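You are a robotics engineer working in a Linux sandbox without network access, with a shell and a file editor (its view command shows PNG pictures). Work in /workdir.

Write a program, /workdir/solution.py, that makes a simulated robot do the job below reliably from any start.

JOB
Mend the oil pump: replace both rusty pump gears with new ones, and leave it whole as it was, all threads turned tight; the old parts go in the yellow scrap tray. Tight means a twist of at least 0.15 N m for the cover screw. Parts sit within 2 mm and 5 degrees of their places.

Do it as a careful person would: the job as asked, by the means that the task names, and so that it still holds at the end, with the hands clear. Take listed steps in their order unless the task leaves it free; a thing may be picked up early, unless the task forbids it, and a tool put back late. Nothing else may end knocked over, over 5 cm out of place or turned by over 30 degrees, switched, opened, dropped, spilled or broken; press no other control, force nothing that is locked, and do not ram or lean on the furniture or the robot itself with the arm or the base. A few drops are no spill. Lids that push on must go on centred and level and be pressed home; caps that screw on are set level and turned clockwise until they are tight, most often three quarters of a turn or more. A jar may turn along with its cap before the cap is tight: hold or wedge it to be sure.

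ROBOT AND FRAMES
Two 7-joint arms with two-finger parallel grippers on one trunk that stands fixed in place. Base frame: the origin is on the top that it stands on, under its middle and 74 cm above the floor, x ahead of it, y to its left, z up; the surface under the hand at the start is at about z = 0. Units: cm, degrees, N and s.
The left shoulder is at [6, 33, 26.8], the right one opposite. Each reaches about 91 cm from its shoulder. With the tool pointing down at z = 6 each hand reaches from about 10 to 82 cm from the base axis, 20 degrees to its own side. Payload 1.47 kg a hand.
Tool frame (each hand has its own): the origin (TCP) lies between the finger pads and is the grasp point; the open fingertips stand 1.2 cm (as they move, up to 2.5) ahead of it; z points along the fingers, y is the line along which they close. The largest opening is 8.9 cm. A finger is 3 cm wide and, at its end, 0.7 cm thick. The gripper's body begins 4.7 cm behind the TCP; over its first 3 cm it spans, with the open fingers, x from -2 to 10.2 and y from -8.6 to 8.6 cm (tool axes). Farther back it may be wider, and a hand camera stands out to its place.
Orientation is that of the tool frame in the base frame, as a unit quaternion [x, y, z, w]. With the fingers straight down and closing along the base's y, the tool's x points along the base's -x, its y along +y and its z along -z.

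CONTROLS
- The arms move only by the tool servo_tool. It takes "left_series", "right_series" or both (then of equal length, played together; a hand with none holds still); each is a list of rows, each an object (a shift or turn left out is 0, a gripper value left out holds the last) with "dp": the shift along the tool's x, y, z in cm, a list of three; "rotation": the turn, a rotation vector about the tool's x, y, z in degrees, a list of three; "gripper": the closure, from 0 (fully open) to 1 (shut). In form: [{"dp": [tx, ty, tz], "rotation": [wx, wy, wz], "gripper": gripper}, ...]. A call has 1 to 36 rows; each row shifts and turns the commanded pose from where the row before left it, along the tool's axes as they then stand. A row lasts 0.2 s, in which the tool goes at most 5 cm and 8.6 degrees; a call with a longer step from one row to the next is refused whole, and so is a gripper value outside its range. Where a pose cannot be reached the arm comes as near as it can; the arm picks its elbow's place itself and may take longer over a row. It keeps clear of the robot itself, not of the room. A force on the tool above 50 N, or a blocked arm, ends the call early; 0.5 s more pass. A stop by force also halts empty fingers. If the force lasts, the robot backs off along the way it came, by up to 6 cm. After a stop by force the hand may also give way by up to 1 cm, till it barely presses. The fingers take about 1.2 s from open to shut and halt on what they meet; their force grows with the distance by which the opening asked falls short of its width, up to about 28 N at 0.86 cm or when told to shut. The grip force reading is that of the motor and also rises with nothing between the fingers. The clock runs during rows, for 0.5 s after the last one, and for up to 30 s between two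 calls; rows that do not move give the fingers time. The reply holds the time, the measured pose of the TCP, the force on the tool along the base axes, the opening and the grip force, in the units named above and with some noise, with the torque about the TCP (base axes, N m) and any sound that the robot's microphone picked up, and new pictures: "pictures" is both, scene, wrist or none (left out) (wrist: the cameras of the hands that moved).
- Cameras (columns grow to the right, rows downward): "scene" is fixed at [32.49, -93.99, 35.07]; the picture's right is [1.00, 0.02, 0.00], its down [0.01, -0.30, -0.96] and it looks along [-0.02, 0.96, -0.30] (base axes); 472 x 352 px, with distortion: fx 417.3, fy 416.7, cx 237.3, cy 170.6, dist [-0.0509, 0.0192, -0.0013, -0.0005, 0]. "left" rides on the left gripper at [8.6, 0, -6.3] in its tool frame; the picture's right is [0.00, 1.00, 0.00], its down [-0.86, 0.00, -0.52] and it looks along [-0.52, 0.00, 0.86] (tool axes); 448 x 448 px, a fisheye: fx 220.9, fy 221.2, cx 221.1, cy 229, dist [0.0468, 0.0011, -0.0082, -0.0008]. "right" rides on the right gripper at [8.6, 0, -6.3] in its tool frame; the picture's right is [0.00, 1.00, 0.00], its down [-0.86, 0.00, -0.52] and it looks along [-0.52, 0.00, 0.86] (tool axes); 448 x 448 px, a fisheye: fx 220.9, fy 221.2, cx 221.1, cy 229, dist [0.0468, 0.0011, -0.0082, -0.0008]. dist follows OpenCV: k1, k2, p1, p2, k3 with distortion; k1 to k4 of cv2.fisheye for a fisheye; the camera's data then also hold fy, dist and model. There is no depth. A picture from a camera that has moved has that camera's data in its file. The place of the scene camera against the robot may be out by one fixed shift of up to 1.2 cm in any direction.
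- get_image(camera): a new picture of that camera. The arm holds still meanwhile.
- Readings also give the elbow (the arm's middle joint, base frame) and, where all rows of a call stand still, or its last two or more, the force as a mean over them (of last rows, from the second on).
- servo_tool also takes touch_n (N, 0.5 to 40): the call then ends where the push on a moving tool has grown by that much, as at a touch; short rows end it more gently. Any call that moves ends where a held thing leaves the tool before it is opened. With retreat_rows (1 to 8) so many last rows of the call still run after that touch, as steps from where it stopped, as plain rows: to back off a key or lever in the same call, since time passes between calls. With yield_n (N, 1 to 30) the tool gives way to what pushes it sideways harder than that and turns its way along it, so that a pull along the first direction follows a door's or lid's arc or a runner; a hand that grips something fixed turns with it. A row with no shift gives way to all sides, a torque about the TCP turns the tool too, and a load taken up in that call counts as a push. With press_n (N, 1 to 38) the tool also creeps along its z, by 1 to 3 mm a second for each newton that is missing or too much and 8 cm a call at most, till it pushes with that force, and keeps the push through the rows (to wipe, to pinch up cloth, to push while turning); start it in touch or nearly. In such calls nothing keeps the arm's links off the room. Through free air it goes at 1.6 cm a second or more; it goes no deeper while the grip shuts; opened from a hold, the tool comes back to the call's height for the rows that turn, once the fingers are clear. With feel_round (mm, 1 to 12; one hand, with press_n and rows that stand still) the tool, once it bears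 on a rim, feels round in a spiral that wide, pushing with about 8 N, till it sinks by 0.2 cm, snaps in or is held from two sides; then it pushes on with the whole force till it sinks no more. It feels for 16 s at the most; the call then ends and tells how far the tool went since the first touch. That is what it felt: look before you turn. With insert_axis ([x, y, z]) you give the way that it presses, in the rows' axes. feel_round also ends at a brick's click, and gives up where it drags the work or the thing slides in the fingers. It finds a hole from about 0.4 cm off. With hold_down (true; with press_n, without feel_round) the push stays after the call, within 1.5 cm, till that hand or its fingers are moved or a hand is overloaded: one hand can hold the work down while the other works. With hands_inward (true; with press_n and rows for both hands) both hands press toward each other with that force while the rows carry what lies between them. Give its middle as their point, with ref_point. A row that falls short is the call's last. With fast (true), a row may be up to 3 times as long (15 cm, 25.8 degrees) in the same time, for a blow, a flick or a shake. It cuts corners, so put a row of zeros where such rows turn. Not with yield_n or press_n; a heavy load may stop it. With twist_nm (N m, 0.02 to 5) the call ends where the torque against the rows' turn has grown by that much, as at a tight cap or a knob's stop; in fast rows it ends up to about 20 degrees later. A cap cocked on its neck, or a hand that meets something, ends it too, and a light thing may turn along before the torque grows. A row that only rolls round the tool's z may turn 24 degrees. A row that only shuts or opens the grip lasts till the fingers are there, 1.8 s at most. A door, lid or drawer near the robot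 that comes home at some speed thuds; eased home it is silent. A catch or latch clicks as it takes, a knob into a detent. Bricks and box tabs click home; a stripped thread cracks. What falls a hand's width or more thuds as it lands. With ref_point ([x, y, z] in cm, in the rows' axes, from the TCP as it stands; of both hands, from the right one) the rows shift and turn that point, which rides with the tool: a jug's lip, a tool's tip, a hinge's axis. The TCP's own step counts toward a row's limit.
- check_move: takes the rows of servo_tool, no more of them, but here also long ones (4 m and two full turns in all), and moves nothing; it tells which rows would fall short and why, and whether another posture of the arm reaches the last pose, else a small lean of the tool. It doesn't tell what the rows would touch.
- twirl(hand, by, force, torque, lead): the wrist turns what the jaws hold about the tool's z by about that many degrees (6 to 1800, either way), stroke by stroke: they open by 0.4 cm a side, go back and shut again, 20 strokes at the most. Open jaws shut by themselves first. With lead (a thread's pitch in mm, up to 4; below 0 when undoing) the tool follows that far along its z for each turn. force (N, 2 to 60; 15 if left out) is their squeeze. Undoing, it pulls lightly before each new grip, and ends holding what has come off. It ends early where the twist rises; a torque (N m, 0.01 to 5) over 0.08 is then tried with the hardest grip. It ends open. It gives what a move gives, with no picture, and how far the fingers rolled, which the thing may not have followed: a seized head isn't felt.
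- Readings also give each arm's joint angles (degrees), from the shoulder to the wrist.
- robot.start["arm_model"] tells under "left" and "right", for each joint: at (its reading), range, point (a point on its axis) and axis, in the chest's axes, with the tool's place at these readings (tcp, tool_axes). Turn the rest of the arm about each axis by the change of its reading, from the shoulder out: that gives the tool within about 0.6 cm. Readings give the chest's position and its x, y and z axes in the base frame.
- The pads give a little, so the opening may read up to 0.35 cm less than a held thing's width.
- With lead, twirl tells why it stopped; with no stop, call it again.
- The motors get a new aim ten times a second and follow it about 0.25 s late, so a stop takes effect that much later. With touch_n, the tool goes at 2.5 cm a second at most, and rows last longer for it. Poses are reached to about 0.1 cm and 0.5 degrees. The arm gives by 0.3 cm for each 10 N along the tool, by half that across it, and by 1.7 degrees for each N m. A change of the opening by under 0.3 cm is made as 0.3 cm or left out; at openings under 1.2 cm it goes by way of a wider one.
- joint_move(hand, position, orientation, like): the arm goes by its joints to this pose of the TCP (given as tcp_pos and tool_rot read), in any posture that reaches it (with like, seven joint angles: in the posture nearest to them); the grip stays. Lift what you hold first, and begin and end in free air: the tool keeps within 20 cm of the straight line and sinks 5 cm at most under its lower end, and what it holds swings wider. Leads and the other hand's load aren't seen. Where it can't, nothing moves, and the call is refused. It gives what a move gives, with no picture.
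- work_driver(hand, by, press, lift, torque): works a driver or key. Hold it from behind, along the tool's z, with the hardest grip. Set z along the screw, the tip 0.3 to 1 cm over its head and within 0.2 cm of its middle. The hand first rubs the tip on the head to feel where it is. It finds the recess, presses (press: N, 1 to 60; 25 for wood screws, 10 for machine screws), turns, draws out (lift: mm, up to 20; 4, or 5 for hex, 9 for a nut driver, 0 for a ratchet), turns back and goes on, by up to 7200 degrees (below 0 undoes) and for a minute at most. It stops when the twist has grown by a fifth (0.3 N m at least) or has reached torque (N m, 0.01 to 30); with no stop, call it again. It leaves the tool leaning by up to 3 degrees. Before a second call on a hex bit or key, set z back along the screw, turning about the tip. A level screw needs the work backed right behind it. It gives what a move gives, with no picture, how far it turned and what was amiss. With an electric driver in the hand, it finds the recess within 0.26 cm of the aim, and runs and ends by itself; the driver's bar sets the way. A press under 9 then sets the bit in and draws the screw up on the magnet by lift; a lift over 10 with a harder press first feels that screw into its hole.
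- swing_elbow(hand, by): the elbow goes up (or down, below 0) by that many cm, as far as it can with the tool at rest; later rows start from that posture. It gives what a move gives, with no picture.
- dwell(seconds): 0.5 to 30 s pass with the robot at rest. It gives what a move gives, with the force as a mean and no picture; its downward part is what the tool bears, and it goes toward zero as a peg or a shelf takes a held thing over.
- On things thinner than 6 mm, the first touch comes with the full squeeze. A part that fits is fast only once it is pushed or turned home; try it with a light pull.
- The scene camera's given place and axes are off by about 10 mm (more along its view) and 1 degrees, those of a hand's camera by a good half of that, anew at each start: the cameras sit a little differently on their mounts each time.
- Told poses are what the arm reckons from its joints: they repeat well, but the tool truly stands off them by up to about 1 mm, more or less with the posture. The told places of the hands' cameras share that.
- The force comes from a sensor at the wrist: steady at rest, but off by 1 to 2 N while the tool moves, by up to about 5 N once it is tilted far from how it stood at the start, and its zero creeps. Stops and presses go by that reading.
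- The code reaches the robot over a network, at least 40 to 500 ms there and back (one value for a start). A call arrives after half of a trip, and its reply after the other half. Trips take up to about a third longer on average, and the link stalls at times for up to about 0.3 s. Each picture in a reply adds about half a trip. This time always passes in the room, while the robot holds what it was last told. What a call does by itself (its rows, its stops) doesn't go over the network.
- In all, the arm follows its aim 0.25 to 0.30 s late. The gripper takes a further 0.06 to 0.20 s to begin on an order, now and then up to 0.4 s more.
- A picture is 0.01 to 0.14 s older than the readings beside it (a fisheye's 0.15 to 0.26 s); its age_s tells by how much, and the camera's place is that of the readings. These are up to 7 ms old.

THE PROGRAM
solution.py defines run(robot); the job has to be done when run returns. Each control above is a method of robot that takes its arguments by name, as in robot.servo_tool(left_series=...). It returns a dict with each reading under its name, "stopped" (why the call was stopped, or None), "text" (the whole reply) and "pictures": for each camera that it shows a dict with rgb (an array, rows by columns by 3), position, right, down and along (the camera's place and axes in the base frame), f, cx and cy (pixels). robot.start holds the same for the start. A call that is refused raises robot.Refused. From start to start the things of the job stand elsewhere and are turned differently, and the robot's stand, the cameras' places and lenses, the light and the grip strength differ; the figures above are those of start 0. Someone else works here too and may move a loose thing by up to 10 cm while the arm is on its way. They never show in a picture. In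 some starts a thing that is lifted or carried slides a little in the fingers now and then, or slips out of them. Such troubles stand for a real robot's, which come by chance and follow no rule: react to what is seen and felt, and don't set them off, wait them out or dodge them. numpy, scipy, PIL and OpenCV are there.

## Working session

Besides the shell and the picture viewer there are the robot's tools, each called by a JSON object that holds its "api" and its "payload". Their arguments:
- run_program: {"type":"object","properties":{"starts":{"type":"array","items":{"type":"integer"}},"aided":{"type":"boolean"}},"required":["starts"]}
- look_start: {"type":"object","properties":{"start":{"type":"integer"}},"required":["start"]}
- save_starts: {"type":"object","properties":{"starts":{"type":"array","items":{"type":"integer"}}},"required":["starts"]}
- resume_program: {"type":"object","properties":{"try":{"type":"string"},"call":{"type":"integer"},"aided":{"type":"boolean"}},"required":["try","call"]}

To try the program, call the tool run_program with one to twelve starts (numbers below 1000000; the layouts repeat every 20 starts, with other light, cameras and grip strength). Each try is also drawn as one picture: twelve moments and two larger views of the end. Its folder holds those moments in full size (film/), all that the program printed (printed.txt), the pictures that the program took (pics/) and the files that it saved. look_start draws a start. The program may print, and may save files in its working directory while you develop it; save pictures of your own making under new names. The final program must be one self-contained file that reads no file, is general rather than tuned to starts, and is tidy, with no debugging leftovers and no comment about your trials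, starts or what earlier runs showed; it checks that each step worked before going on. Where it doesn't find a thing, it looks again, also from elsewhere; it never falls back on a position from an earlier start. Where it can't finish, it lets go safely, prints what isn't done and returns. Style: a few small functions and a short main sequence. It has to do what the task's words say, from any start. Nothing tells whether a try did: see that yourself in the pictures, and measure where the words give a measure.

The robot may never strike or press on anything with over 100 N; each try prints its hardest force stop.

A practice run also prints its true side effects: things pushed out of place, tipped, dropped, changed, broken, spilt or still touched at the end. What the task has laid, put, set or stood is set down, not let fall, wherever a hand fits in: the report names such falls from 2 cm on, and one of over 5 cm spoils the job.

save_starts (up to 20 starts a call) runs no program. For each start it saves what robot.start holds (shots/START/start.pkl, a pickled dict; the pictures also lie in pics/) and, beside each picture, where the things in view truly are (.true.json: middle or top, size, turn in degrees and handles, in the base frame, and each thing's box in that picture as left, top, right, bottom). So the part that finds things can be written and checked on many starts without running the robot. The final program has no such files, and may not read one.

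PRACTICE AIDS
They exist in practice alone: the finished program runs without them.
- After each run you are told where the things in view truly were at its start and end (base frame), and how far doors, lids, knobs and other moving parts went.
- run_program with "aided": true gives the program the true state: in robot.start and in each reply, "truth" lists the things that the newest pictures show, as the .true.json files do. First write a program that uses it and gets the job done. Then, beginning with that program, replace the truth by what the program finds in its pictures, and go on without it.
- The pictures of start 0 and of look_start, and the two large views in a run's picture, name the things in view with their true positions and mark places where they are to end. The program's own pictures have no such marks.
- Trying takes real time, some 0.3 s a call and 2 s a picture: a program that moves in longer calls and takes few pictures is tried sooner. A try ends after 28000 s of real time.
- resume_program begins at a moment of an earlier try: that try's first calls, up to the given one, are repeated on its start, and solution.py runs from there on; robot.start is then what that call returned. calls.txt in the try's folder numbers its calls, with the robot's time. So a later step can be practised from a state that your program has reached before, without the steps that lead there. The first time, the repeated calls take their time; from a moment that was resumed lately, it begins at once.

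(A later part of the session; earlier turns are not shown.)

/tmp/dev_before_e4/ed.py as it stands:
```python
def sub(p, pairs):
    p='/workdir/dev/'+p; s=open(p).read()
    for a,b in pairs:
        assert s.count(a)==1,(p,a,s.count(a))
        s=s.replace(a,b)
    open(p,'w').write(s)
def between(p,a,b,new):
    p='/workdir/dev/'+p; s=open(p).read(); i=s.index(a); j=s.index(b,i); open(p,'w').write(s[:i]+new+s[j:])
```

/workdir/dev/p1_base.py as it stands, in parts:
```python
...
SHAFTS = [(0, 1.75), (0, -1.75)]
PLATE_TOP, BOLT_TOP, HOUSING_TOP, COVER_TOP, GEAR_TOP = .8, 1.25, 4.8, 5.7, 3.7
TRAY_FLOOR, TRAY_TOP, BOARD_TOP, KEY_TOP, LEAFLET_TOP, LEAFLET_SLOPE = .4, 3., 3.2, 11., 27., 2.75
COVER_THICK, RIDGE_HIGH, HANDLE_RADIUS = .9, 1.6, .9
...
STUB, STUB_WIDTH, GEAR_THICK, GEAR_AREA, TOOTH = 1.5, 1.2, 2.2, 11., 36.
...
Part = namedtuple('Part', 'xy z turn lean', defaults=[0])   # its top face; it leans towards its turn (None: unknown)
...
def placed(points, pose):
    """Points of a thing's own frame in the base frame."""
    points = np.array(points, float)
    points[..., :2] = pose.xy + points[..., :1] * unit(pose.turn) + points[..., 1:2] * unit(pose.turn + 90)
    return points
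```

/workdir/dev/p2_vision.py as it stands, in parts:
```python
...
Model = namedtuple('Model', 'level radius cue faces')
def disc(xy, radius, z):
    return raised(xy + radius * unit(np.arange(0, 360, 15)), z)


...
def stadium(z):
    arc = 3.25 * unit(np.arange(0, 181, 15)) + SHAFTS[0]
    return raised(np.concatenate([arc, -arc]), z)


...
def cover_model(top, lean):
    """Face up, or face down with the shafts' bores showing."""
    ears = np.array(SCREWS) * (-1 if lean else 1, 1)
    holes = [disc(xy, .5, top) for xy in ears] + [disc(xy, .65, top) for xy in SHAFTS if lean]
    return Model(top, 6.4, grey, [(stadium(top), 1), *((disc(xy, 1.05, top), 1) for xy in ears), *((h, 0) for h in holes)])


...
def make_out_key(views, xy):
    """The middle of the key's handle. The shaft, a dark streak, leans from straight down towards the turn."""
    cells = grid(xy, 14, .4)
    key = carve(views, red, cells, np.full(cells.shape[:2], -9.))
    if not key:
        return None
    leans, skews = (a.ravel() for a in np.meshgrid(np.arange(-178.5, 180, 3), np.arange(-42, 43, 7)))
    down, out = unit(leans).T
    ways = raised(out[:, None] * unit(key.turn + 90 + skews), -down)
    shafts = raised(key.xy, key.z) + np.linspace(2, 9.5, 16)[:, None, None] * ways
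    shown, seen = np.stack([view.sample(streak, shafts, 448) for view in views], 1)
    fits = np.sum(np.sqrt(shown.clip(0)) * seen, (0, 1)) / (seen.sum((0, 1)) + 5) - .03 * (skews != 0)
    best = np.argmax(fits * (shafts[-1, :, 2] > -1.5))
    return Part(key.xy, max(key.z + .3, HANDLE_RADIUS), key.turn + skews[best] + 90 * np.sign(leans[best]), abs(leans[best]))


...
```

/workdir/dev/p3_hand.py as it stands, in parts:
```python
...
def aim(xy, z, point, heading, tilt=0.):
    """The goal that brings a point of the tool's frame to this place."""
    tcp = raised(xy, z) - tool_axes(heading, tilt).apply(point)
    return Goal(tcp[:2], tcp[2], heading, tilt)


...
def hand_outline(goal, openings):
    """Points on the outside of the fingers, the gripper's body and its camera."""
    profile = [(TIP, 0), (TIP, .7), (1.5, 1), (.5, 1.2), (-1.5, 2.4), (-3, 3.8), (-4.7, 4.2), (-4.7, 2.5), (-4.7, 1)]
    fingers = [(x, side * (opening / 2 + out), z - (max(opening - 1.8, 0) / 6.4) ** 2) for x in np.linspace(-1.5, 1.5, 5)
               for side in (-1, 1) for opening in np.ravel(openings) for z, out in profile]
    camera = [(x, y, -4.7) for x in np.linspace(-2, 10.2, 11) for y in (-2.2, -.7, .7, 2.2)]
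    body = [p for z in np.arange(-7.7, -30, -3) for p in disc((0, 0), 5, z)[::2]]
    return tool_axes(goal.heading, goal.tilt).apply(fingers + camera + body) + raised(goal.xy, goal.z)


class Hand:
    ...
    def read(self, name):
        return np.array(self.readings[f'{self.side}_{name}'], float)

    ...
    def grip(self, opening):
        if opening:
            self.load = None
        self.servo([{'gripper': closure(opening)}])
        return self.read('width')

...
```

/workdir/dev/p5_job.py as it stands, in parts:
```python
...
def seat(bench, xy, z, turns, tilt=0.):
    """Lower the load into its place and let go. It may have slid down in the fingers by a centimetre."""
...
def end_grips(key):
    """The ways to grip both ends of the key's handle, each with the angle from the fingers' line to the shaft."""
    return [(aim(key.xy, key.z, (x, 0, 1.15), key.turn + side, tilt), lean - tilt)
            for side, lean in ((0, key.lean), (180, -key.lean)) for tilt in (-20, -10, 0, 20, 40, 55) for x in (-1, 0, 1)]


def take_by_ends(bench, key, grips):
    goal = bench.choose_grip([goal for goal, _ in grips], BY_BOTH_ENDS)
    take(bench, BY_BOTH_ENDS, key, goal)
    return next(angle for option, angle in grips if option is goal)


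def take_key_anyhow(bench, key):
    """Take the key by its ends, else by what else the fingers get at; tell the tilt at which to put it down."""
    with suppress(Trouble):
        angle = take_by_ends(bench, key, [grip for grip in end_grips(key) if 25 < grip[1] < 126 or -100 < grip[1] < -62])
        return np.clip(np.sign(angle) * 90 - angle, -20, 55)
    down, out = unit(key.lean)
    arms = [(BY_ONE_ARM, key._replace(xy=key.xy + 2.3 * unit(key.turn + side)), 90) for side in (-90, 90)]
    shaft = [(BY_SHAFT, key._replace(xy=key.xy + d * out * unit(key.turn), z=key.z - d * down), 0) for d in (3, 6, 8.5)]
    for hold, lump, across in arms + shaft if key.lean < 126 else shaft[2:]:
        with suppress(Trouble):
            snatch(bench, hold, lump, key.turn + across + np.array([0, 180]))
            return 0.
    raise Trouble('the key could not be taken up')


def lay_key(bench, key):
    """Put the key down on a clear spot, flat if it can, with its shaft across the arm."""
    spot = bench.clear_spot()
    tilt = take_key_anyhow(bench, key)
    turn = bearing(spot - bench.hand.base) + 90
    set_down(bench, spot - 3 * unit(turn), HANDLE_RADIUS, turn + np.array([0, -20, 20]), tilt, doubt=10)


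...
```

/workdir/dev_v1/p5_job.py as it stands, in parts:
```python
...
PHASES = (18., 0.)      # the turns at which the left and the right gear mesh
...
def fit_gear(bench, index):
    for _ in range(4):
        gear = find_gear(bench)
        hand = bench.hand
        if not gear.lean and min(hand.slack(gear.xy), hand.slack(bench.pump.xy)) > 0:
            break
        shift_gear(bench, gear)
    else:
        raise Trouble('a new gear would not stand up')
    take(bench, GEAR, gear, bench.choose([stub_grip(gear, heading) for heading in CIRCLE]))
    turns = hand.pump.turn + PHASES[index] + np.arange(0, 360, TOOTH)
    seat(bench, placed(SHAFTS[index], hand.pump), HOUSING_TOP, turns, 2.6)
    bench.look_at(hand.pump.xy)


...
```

```bash
cd /workdir && sed -n 351,680p dev/p5_job.py; cat dev/lim.py dev/tail.py; cat dev/sum dev/lg
```

```text
            snatch(bench, hold, lump, key.turn + across + np.array([0, 180]))
            return 0.
    raise Trouble('the key could not be taken up')


def lay_key(bench, key):
    """Put the key down on a clear spot, flat if it can, with its shaft across the arm."""
    spot = bench.clear_spot()
    tilt = take_key_anyhow(bench, key)
    turn = bearing(spot - bench.hand.base) + 90
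    set_down(bench, spot - 3 * unit(turn), HANDLE_RADIUS, turn + np.array([0, -20, 20]), tilt, doubt=10)


def stand_key(bench, key):
    """Stand a key that lies flat in its hole."""
    bench.use(key.xy, bench.board.xy)
    bench.home = find_key_hole(bench)
    middle = key.xy + 4.4 * unit(key.turn)
    pose = locate(bench.look_twice(middle), LYING_KEY, middle, .8, .05, key.turn + np.arange(-6, 7, 1.5), .8)
    key = Part(pose.xy - 4.4 * unit(pose.turn), HANDLE_RADIUS, pose.turn, 90)
    angle = take_by_ends(bench, key, [grip for grip in end_grips(key) if -81 < grip[1] < 40])
    seat(bench, bench.home.xy, KEY_TOP - HANDLE_RADIUS, CIRCLE, -angle)
    bench.hand.rise(18)


def find_key(bench):
    """Find a key that has fallen, and get it to stand in its hole again."""
    cramped = False
    for _ in range(6):
        key = find(bench, make_out_key, 'the key')
        if abs(key.z + HANDLE_RADIUS - KEY_TOP) < .6:
            return Pose(key.xy, key.turn)
        if cramped or abs(key.lean - 90) > 6 or key.z > 1.4:
            cramped = lay_key(bench, key)
            continue
        try:
            stand_key(bench, key)
            return bench.home
        except Trouble:
            cramped = True
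            free_hand(bench)
    raise Trouble('the key would not stand up')


def hold_key(bench):
    """Take the key out of its hole. It may lean a little there, so its tip is taken to lie at the hole."""
    if bench.hand.load:
        return
    rough, bench.key = bench.key or find_key(bench), None
    bench.use(rough.xy, bench.pump.xy)
    bench.go_for(rough.xy)
    rough = refind(bench, KEY, rough, 26)
    key = locate(bench.look_twice(rough.xy, 20, 7), KEY, rough.xy, 1, .05, rough.turn + np.arange(-8, 9, 2), 1.)
    goals = [aim(key.xy, KEY_TOP, (0, 0, .4), key.turn + side) for side in (-90, 90)]
    if not bench.home or apart(bench.home.xy, key.xy) > 1:
        bench.home = key
    take(bench, BY_HANDLE, Part(bench.home.xy, KEY_TOP, key.turn), bench.choose(goals, BY_HANDLE.opening))


def drive(hand):
    """Work the key on the head that it touches, and tell whether the screw has come tight."""
    hand.move(hand.here._replace(z=hand.here.z + .8))
    hand.readings = hand.robot.work_driver(hand=hand.side, by=2200, press=10, lift=5, torque=.35)
    hand.track(afresh=True)
    if 'twist' in str(hand.readings['stopped']):
        return True
    tight = hand.servo([{'rotation': [0, 0, 2]}] * 20, twist_nm=.2)
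    hand.servo(hand.roll(-3))
    return tight


def tighten_screw(bench, index):
    """Turn a screw tight with the key. Where its tip misses the recess, it is set on a little to each side."""
    hold_key(bench)
    hand = bench.hand
    xy = placed(SCREWS[index], hand.pump)
    turns = bearing(xy - hand.base) + hand.load.turn + np.array([40, 60, 80])
    for shift in [(0, 0), (.3, 0), (-.3, 0), (0, .3), (0, -.3), (.6, 0), (-.6, 0), (0, 0)]:
        load, hand.load = hand.load, hand.load._replace(point=hand.load.point + (*shift, 0))
        hand.lower(bring(bench, xy, COVER_TOP + HEAD_HIGH + BY_HANDLE.below, turns, 0).z, slow=1.)
        tight = drive(hand)
        hand.pull()
        if tight:
            return
        hand.load = load
    raise Trouble('the key did not get a screw tight')


def return_key(bench):
    hold_key(bench)
    seat(bench, bench.home.xy, KEY_TOP, [bench.home.turn, bench.home.turn + 180])
    bench.key = refind(bench, KEY, bench.home, 24)


# ---------------------------------------------------------------- the gears

def stub_grip(gear, heading, tilt=0.):
    """Where the hand grips the upper stub, with the fingers' lowest edge just at the gear's face."""
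    slant = np.radians(tilt + gear.lean * np.cos(np.radians(heading - gear.turn)))
    sin, cos = abs(np.sin(slant)), np.cos(slant)
    along, gap = 1.5 - 2.1 * sin, .2 * bool(gear.lean or tilt)
    point = np.sign(slant) * (along * cos - 1.5 - gap * sin), 0, TIP + along * sin + gap * cos
    return aim(gear.xy, gear.z, point, heading, tilt)


def over_stub(bench, gear):
    return bench.choose([stub_grip(gear, heading) for heading in CIRCLE])


def seated_gear(bench, index, cue):
    """The gear of this colour that sits on a shaft's place in the pump, if there is one."""
    hand = bench.use(bench.pump.xy, bench.tray.xy) if cue is ruddy else bench.use(bench.pump.xy)
    xy = placed(SHAFTS[index], hand.pump)
    pose = locate(bench.look_twice(xy), gear_model(HOUSING_TOP, cue), xy, .6, .05, TEETH, .5)
    return Part(xy, HOUSING_TOP, pose.turn) if pose.score > .4 and apart(pose.xy, xy) < .3 else None


def count_scrap(bench):
    """How many gears the tray holds, going by how much of its floor is covered."""
    bench.use(bench.tray.xy, bench.pump.xy)
    bench.tray = refind(bench, TRAY, bench.tray, 24)
    cells = grid(bench.tray.xy, 11, .1)
    inside = beside(cells, np.array([(*bench.tray.xy, *TRAY_BLOCK[2:], bench.tray.turn)]))[..., 0] < -.6
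    shown, _ = bench.look_at(bench.tray.xy, 24).sample(yellow, raised(cells, TRAY_TOP))
    return round(np.sum(shown[inside] < .5) * .01 / GEAR_AREA)


def scrap_gear(bench, index):
    if count_scrap(bench) > index:
        return
    gear = seated_gear(bench, index, ruddy)
    if gear:
        take(bench, BY_STUB, gear, over_stub(bench, gear))
    else:
        snatch(bench, BY_TEETH, find(bench, lump_finder(bench, rust), 'an old gear'))
    set_down(bench, placed(2 * np.array(SHAFTS[index]), bench.tray), TRAY_FLOOR + GEAR_TOP - 1.1 * (not gear))
    if count_scrap(bench) <= index:
        raise Trouble('an old gear is not in the tray')


def gear_at(middle, lean, turn):
    up = GEAR_THICK / 2 * unit(90 - lean)
    return Part(middle + up[0] * unit(turn), GEAR_MIDDLE[lean] + up[1], turn, lean)


def inspect(bench, xy):
    """The gear that stands or lies on the table near this place, if there is one."""
    bench.use(xy, bench.pump.xy)
    views = bench.look_twice(xy)
    rough = locate(views, gear_model(GEAR_TOP), xy, 3, .15, TEETH, .6)
    pose = locate(views, gear_model(GEAR_TOP), rough.xy, .4, .05, TEETH, .5)
    if pose.score > .65:
        return gear_at(pose.xy, 0, pose.turn)
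    views += bench.look_round(xy)
    fits = [(locate(views, toppled_model(lean, spin), xy, 3, .15, np.arange(0, turns, 8.), .7), lean)
            for lean, turns in ((46, 368), (90, 188)) for spin in (0, 12, 24)]
    pose, lean = max(fits, key=lambda fit: fit[0].score)
    return gear_at(pose.xy, lean, pose.turn) if pose.score > .3 else None


def clear_out(bench, lump):
    """Move a gear that lies anyhow to a free spot, and point it away from the arm."""
    snatch(bench, BY_TEETH, lump)
    spot = bench.free_spot()
    turns = bearing(spot - bench.hand.base) + np.arange(-45, 46, 15) if lump.lean else CIRCLE
    set_down(bench, spot, GEAR_MIDDLE[46], turns, doubt=2.5)


def feel_on_housing(bench):
    """Let the fingers try for a gear on the pump, where it can't be made out; tell whether they got one."""
    for y in (1.75, -1.75, 3.8, -3.8):
        with suppress(Miss):
            clear_out(bench, Part(placed((0, y), bench.use(bench.pump.xy).pump), 6., 0))
            return True
    return False


def fetch_stray(bench):
    """The new gear that has got away, if it lies in the open; else it is moved to a free spot."""
    places, finder = outward_from(bench.carrier.trail), lump_finder(bench, grey)
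    lump = search(bench, finder, places[:1])
    if not lump and not feel_on_housing(bench):
        lump = search(bench, finder, places[1:])
    gear = lump and not bench.relief([lump.xy[None]], 3.2).any() and inspect(bench, lump.xy)
    if lump and not gear:
        clear_out(bench, lump)
    return gear


def find_gear(bench):
    for attempt in range(3):
        gear = bench.stray and fetch_stray(bench)
        while not gear and bench.spots:
            with suppress(Trouble):
                gear = inspect(bench, bench.spots.pop(0))
        if gear:
            bench.stray = True
            bench.go_for(gear.xy)
            return gear
        bench.survey(26. + 6 * attempt)
        bench.stray = attempt == 1
    raise Lost('no new gear was found')


def shift_gear(bench, gear):
    """Take a toppled or awkwardly placed gear to a clear spot, raising it by half a right angle at most."""
    spot = bench.clear_spot()
    if gear.lean == 90:
        ends = [gear, gear._replace(xy=gear.xy - GEAR_THICK * unit(gear.turn), turn=gear.turn + 180)]
        options = [(end, stub_grip(end, end.turn, tilt), tilt + 44) for end in ends for tilt in (0, -10)]
    elif gear.lean:
        options = [(gear, stub_grip(gear, gear.turn + 180, tilt), tilt - 46) for tilt in (46, 30)]
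        options += [(gear, stub_grip(gear, gear.turn, tilt), tilt + 46) for tilt in (0, -10)]
    else:
        outward = bearing(gear.xy - bench.hand.base)
        options = [(gear, stub_grip(gear, outward + swing, -12), -12) for swing in (0, -30, 30)]
    try:
        goal = bench.choose([goal for _, goal, _ in options], BY_STUB_ASLANT.opening, .3)
    except Trouble:
        middle = gear.xy - np.sin(np.radians(gear.lean)) * GEAR_THICK / 2 * unit(gear.turn)
        return clear_out(bench, gear._replace(xy=middle, z=GEAR_MIDDLE[gear.lean]))
    gear, _, tilt = next(option for option in options if option[1] is goal)
    take(bench, BY_STUB_ASLANT, gear, goal)
    set_down(bench, spot, gear_at(spot, 46 * (gear.lean > 46), 0).z, tilt=tilt)


def insert_gear(bench, index):
    for _ in range(6):
        gear, hand = find_gear(bench), bench.hand
        if not gear.lean and min(hand.slack(gear.xy), hand.slack(bench.pump.xy)) > 0:
            with suppress(Trouble):
                goal = over_stub(bench, gear)
                break
        shift_gear(bench, gear)
    else:
        raise Trouble('a new gear would not stand up')
    take(bench, BY_STUB, gear, goal)
    seat(bench, placed(SHAFTS[index], hand.pump), HOUSING_TOP, hand.pump.turn + PHASES[index] + np.arange(0, 360, TOOTH))
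    press_home(hand, HOUSING_TOP)


def fit_gear(bench, index):
    """Put a new gear in, with its teeth where the old one's were."""
    for _ in range(5):
        gear = seated_gear(bench, index, steel)
        if not gear:
            insert_gear(bench, index)
            continue
        bench.stray, error = False, wrap(gear.turn - bench.pump.turn - PHASES[index], TOOTH)
        if abs(error) < 2.5:
            return
        grasp(bench, BY_STUB, over_stub(bench, gear))
        bench.hand.servo(bench.hand.roll(error))
        bench.hand.let_go()
    raise Trouble('a new gear does not sit right')


# ---------------------------------------------------------------- the job

def find_parts(bench):
    for x in (26., 32., 20.):
        bench.survey(x)
        if bench.pump and bench.tray and bench.board:
            pump = bench.use(bench.pump.xy).pump
            bench.cover = Part(pump.xy, COVER_TOP, pump.turn)
            bench.key = bench.key or Pose(bench.board.xy)
            return
    raise Lost('the pump, the tray or the board was not seen')


def free_hand(bench):
    """After a mishap: put down what the hand still holds, and draw it back."""
    hand = bench.hand
    if hand.load and hand.load.hold is BY_HANDLE:
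        with suppress(Trouble):
            return_key(bench)
    if hand.load:
        set_down(bench, bench.free_spot(), 1., tilt=max(hand.here.tilt, -20), doubt=12)
    hand.let_go()
    hand.rise()


def stand_clear(bench):
    free_hand(bench)
    bench.hand.park()


def persist(bench, step, *arguments):
    """Carry out a step, trying again after mishaps, and tell whether it is done."""
    bench.misses = []
    for attempt in range(12):
        try:
            if attempt:
                free_hand(bench)
            step(bench, *arguments)
            return True
        except Exception as trouble:
            print(f'{step.__name__}: {trouble}')
            if isinstance(trouble, Lost):
                break
    return False


STEPS = [('finding the parts', find_parts),
         ('taking the cover off', lift_cover),
         ('scrapping the left gear', scrap_gear, 0),
         ('scrapping the right gear', scrap_gear, 1),
         ('fitting the new left gear', fit_gear, 0),
         ('fitting the new right gear', fit_gear, 1),
         ('putting the cover on', fit_cover),
         ('running the far screw in', run_in_screw, 0),
         ('running the near screw in', run_in_screw, 1),
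         ('tightening the far screw', tighten_screw, 0),
         ('tightening the near screw', tighten_screw, 1),
         ('putting the key back', return_key)]


def run(robot):
    bench = Bench(robot)
    for number, (_, *step) in enumerate(STEPS):
        if not persist(bench, *step):
            print('Not done:', ', '.join(name for name, *_ in STEPS[number:]))
            break
    persist(bench, stand_clear)
FAILS, LIMIT = 5, 1700

# ======== dev harness ========
import sys, pickle, time, traceback, functools, os
np.set_printoptions(precision=2, suppress=True, linewidth=200)
STATE = {}; LOG = open('log.txt', 'w'); NOW = {'t': 0, 'n': 0, 'depth': 0}
def fmt(a):
    if isinstance(a, tuple) and hasattr(a, '_fields'):
        if isinstance(a, Hold): return next(k for k, v in globals().items() if v is a)
        if isinstance(a, Model): return f'M({a.level:.1f},{a.cue.__name__})'
        return type(a).__name__[0] + '(' + ','.join(fmt(x) for x in a) + ')'
    if isinstance(a, (float, np.floating)): return f'{a:.2f}'
    if isinstance(a, np.ndarray): return str(a) if a.size < 8 else f'arr{a.shape}'
    if isinstance(a, (list, tuple)): return '[' + ','.join(fmt(x) for x in a) + ']' if len(a) < 5 else f'list{len(a)}'
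    if isinstance(a, Hand): return a.side[0]
    if isinstance(a, (Bench, View)): return ''
    if callable(a): return getattr(a, '__name__', 'fn')
    return str(a)
def note(*a): LOG.write(f"{NOW['t']:6.1f} #{NOW['n']:<4d}" + ' ' * NOW['depth'] + ' '.join(fmt(x) for x in a) + '\n'); LOG.flush()
def logged(f, enter=False):
    @functools.wraps(f)
    def g(*a, **k):
        if enter: note('>', f.__name__, *a); NOW['depth'] += 1; keep = NOW.get('in', ''); NOW['in'] = keep + '/' + f.__name__
        try: r = f(*a, **k)
        except Exception as e:
            if enter: NOW['depth'] -= 1; NOW['in'] = keep
            note('!', f.__name__, repr(e))
            if not isinstance(e, (Trouble, Lost)): note(traceback.format_exc()[-600:])
            raise
        if enter: NOW['depth'] -= 1; NOW['in'] = keep; note('<', f.__name__, r)
        else: note('=', f.__name__, *a, *[f'{x}={fmt(y)}' for x, y in k.items()], '->', r)
        return r
    return g
class Limit(BaseException): pass
class Spy:
    def __init__(s, robot): s.r = robot; s.start = robot.start; s.Refused = robot.Refused
    def __getattr__(s, name):
        f = getattr(s.r, name)
        def g(*a, **k):
            if NOW['t'] > globals().get('LIMIT', 1500): raise Limit('dev limit')
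            r = f(*a, **k); NOW['n'] += 1; NOW['t'] = r.get('time', NOW['t'])
            side = 'left' if 'left_series' in k or 'left' in (k.get('hand'), k.get('camera')) else 'right'
            opts = {x: y for x, y in k.items() if not x.endswith('series')}
            if name == 'check_move':
                if 'short' in r['text']: note('  check', side, r['text'][:170])
            elif name == 'get_image':
                T = [t for t in r.get('truth', []) if 'centre' in t and t['name'] not in ('leaflet',) and any(w in t['name'] for w in ('pump', 'cover screw', 'key', 'scrap', 'gear board'))]
                T = [f"{t['name'].replace('pump ', '')}{t['centre']}y{t['yaw']:.0f}" + (f"T{t['tilt']}" if t['tilt'] else '') for t in T]
                new = [t for t in T if t not in NOW.setdefault('seen', set())]; NOW['seen'] |= set(T)
                note('  pic', side, *new)
            elif name != 'dwell':
                q = Rotation.from_quat(r[side + '_tool_rot']).as_matrix()
                ex = [l for l in r['text'].split('\n') if not l.startswith(('left_', 'right_', 'chest', 'time', 'left joints', 'right joints'))]
                note('  ' + name[:5], side[0], len(k.get(side + '_series', [])), opts or '', r[side + '_tcp_pos'], f'h{bearing(q[:, 1]) + 90:.1f}', 'w', r[side + '_width'], 'F', r[side + '_contact_force'], 'Tz', r[side + '_wrist_torque'][2], 'J7', r[side + '_joint angles'][6], 'Q', np.round(r[side + '_joint angles'][:6]).astype(int), ' / '.join(ex)[:260])
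            return r
        return g
for _n in [n for n in globals().get('QUIET', ('locate', 'calibrate', 'carve')) if n in globals()]: globals()[_n] = logged(globals()[_n])
_sb = spot_bolts
def spot_bolts(*a):
    global locate
    keep = locate; locate = getattr(keep, '__wrapped__', keep)
    try: return _sb(*a)
    finally: locate = keep
for _n in [n for n in 'lay_screw turn_over move_cover take_screw insert_screw run_in_screw spin_screw feel_on_housing drive take snatch set_down seat press_home refind spin_screws lift_cover fit_cover find_cover scrap_gear inspect find_gear shift_gear fit_gear find_parts hold_key stand_key lay_key take_key_anyhow find_key_hole tighten_screw return_key seated_gear count_scrap fetch_stray clear_out find_key find insert_gear free_hand'.split() if n in globals()]: globals()[_n] = logged(globals()[_n], True)
STEPS = [(s[0], globals()[s[1].__name__], *s[2:]) for s in STEPS]
for _c, _ns in ((Hand, ('lower',)), (Bench, ('choose', 'free_spot', 'use'))):
    for _n in _ns: setattr(_c, _n, logged(getattr(_c, _n)))
_run = run
_binit = Bench.__init__
def _bi(s, robot): _binit(s, robot); STATE['bench'] = s
Bench.__init__ = _bi
_hl = Hand.look
def _look(s):
    v = _hl(s); STATE.setdefault('views', []).append((NOW['n'], s.side, NOW.get('in', ''), ('View', v.picture, v.fix))); return v
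Hand.look = _look
_ts = Bench.take_stock
def _stock(s, views):
    global locate
    keep = locate; locate = getattr(keep, '__wrapped__', keep)
    try: _ts(s, views)
    finally: locate = keep
    note('STOCK', s.pump, s.tray, s.board, s.key, *s.spots)
Bench.take_stock = _stock
def dump(x):
    if isinstance(x, View): return ('View', x.picture, x.fix.copy())
    if callable(x): return None
    if isinstance(x, Bench): return {k: dump(v) for k, v in vars(x).items()}
    if isinstance(x, Hand): return {k: dump(v) for k, v in vars(x).items() if k in ('side', 'fix', 'pump', 'load', 'parked')}
    if isinstance(x, dict): return {k: dump(v) for k, v in x.items()}
    if isinstance(x, (list, tuple)): return [dump(v) for v in x]
    return x
_fh = free_hand
def free_hand(bench):
    NOW['fails'] = NOW.get('fails', 0) + (sys._getframe(1).f_code.co_name == 'persist')
    if NOW['fails'] > globals().get('FAILS', 1): raise Limit('dev limit')
    _fh(bench)
def run(robot):
    try: _run(Spy(robot))
    except (Exception, Limit):
        note(traceback.format_exc()); print(traceback.format_exc()[-250:] if 'dev limit' not in traceback.format_exc()[-30:] else 'LIMIT in ' + NOW.get('in', ''))
    finally: print('t', NOW['t'], 'calls', NOW['n']); pickle.dump(dump(STATE), open('state.pkl', 'wb'))
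#!/bin/sh
# usage: sum RUN : one-line outline of each start's log
for d in /workdir/runs/$1_*; do echo "== $(basename $d)"; sed -e 's/^ *[0-9.]* #\([0-9]*\) */\1 /' $d/log.txt | grep -v "! choose" | grep -E "^[0-9]+ (DROP|MISS|! (persist|${2:-tighten_screw|return_key|lift_cover|fit_cover|scrap_gear|fit_gear|run_in_screw}) |> (lay_key|stand_key|snatch|shift_gear|fetch_stray|turn_over|insert_screw|feel_on_housing) |< find )" | grep -v "let go')" | sed -e 's/Trouble//' -e 's/ arr(24,)//' -e 's/^\([0-9]* > [a-z_]* *[A-Z_]*\) .*/\1/' -e 's/  */ /g' -e 's/< find P/F/' | cut -c1-60 | tr '\n' '|' | cut -c1-${W:-900}; echo; done
#!/bin/sh
# usage: lg RUN PATTERN BEFORE AFTER [MAXCOUNT] : compact log excerpt (ALL=1 keeps plain moves, checks and locates)
X="= choose\|= free_spot\|= use\|^ *[0-9.]* #[0-9]* pic [a-z]*$\|None$"
[ -z "$ALL" ] && X="$X\|#[0-9]* check \|! choose\|#[0-9]* [lr] [0-9]* \[.*Tz [-0-9.]* *$\|= lower\|^ File\|^ *~\|^ *\^"
[ -n "$NL" ] && X="$X\|= locate"
sed -e 's/ stopped in row \([0-9]*\) ([a-z]* hand): \(.\{18\}\).*/ STOP\1 \2/' -e "s/{'touch_n': \([0-9]*\)}/t\1/" -e 's/ J7 [-0-9.]* Q [^]]*]//' -e 's/servo //' -e 's/  */ /g' /workdir/runs/$1/log.txt | grep -v "$X" | grep -m ${5:-1} -B $3 -A $4 -- "$2" | cut -c1-${W:-170} | sed 's/^ *[0-9.]* //'
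```

```bash
cd /workdir && ls runs | tail -12; ls runs/028_* | head -40; awk 'length>120{print FILENAME": "FNR": "length}' dev/p[1-5]_*.py
```

```text
032_start7
033_start10
033_start12
033_start13
033_start3
033_start4
033_start5
033_start6
033_start7
034_start5
035_start12
036_start13
runs/028_start0:
calls.txt
film
film.png
log.txt
pics
printed.txt
solution.py
state.pkl

runs/028_start1:
calls.txt
film
film.png
log.txt
pics
printed.txt
solution.py
state.pkl

runs/028_start11:
calls.txt
film
film.png
log.txt
pics
printed.txt
solution.py
state.pkl

runs/028_start17:
calls.txt
film
film.png
log.txt
pics
printed.txt
solution.py
state.pkl

dev/p2_vision.py: 157: 123
dev/p2_vision.py: 261: 125
dev/p3_hand.py: 26: 121
dev/p5_job.py: 332: 122
dev/p5_job.py: 344: 121
dev/p5_job.py: 588: 121
```

```bash
cd /workdir && cat > /tmp/e9.py <<'EOF'
exec(open('/workdir/dev/ed.py').read())
sub('p2_vision.py', [
("""    return Model(top, 6.4, grey, [(stadium(top), 1), *((disc(xy, 1.05, top), 1) for xy in ears), *((h, 0) for h in holes)])
""", """    plate = [stadium(top), *(disc(xy, 1.05, top) for xy in ears)]
    return Model(top, 6.4, grey, [(face, 1) for face in plate] + [(hole, 0) for hole in holes])
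"""),
("""    return Part(key.xy, max(key.z + .3, HANDLE_RADIUS), key.turn + skews[best] + 90 * np.sign(leans[best]), abs(leans[best]))
""", """    turn = key.turn + skews[best] + 90 * np.sign(leans[best])
    return Part(key.xy, max(key.z + .3, HANDLE_RADIUS), turn, abs(leans[best]))
""")])
sub('p3_hand.py', [
("""    fingers = [(x, side * (opening / 2 + out), z - (max(opening - 1.8, 0) / 6.4) ** 2) for x in np.linspace(-1.5, 1.5, 5)
               for side in (-1, 1) for opening in np.ravel(openings) for z, out in profile]
""", """    fingers = [(x, side * (opening / 2 + out), z - (max(opening - 1.8, 0) / 6.4) ** 2) for z, out in profile
               for x in np.linspace(-1.5, 1.5, 5) for side in (-1, 1) for opening in np.ravel(openings)]
""")])
sub('p5_job.py', [
("""    return [(aim(key.xy, key.z, (x, 0, 1.15), key.turn + side, tilt), lean - tilt)
            for side, lean in ((0, key.lean), (180, -key.lean)) for tilt in (-20, -10, 0, 20, 40, 55) for x in (-1, 0, 1)]
""", """    return [(aim(key.xy, key.z, (x, 0, 1.15), key.turn + side, tilt), lean - tilt)
            for side, lean in ((0, key.lean), (180, -key.lean))
            for tilt in (-20, -10, 0, 20, 40, 55) for x in (-1, 0, 1)]
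"""),
("""        angle = take_by_ends(bench, key, [grip for grip in end_grips(key) if 25 < grip[1] < 126 or -100 < grip[1] < -62])
""", """        grips = [grip for grip in end_grips(key) if 25 < grip[1] < 126 or -100 < grip[1] < -62]
        angle = take_by_ends(bench, key, grips)
"""),
("""    seat(bench, placed(SHAFTS[index], hand.pump), HOUSING_TOP, hand.pump.turn + PHASES[index] + np.arange(0, 360, TOOTH))
""", """    turns = hand.pump.turn + PHASES[index] + np.arange(0, 360, TOOTH)
    seat(bench, placed(SHAFTS[index], hand.pump), HOUSING_TOP, turns)
"""),
("""            cramped = lay_key(bench, key)
            continue
""", """            lay_key(bench, key)
            cramped = False
            continue
"""),
("""    seat(bench, bench.home.xy, KEY_TOP, [bench.home.turn, bench.home.turn + 180])
""", """    try:
        seat(bench, bench.home.xy, KEY_TOP, [bench.home.turn])
    except OutOfReach:
        seat(bench, bench.home.xy, KEY_TOP, [bench.home.turn + 180])
""")])
EOF
python3 /tmp/e9.py; awk 'length>120{print FILENAME": "FNR": "length}' dev/p[1-5]_*.py; dev/build.sh dev/p5_job.py dev/lim.py dev/tail.py
```

```text
1588 solution.py
```

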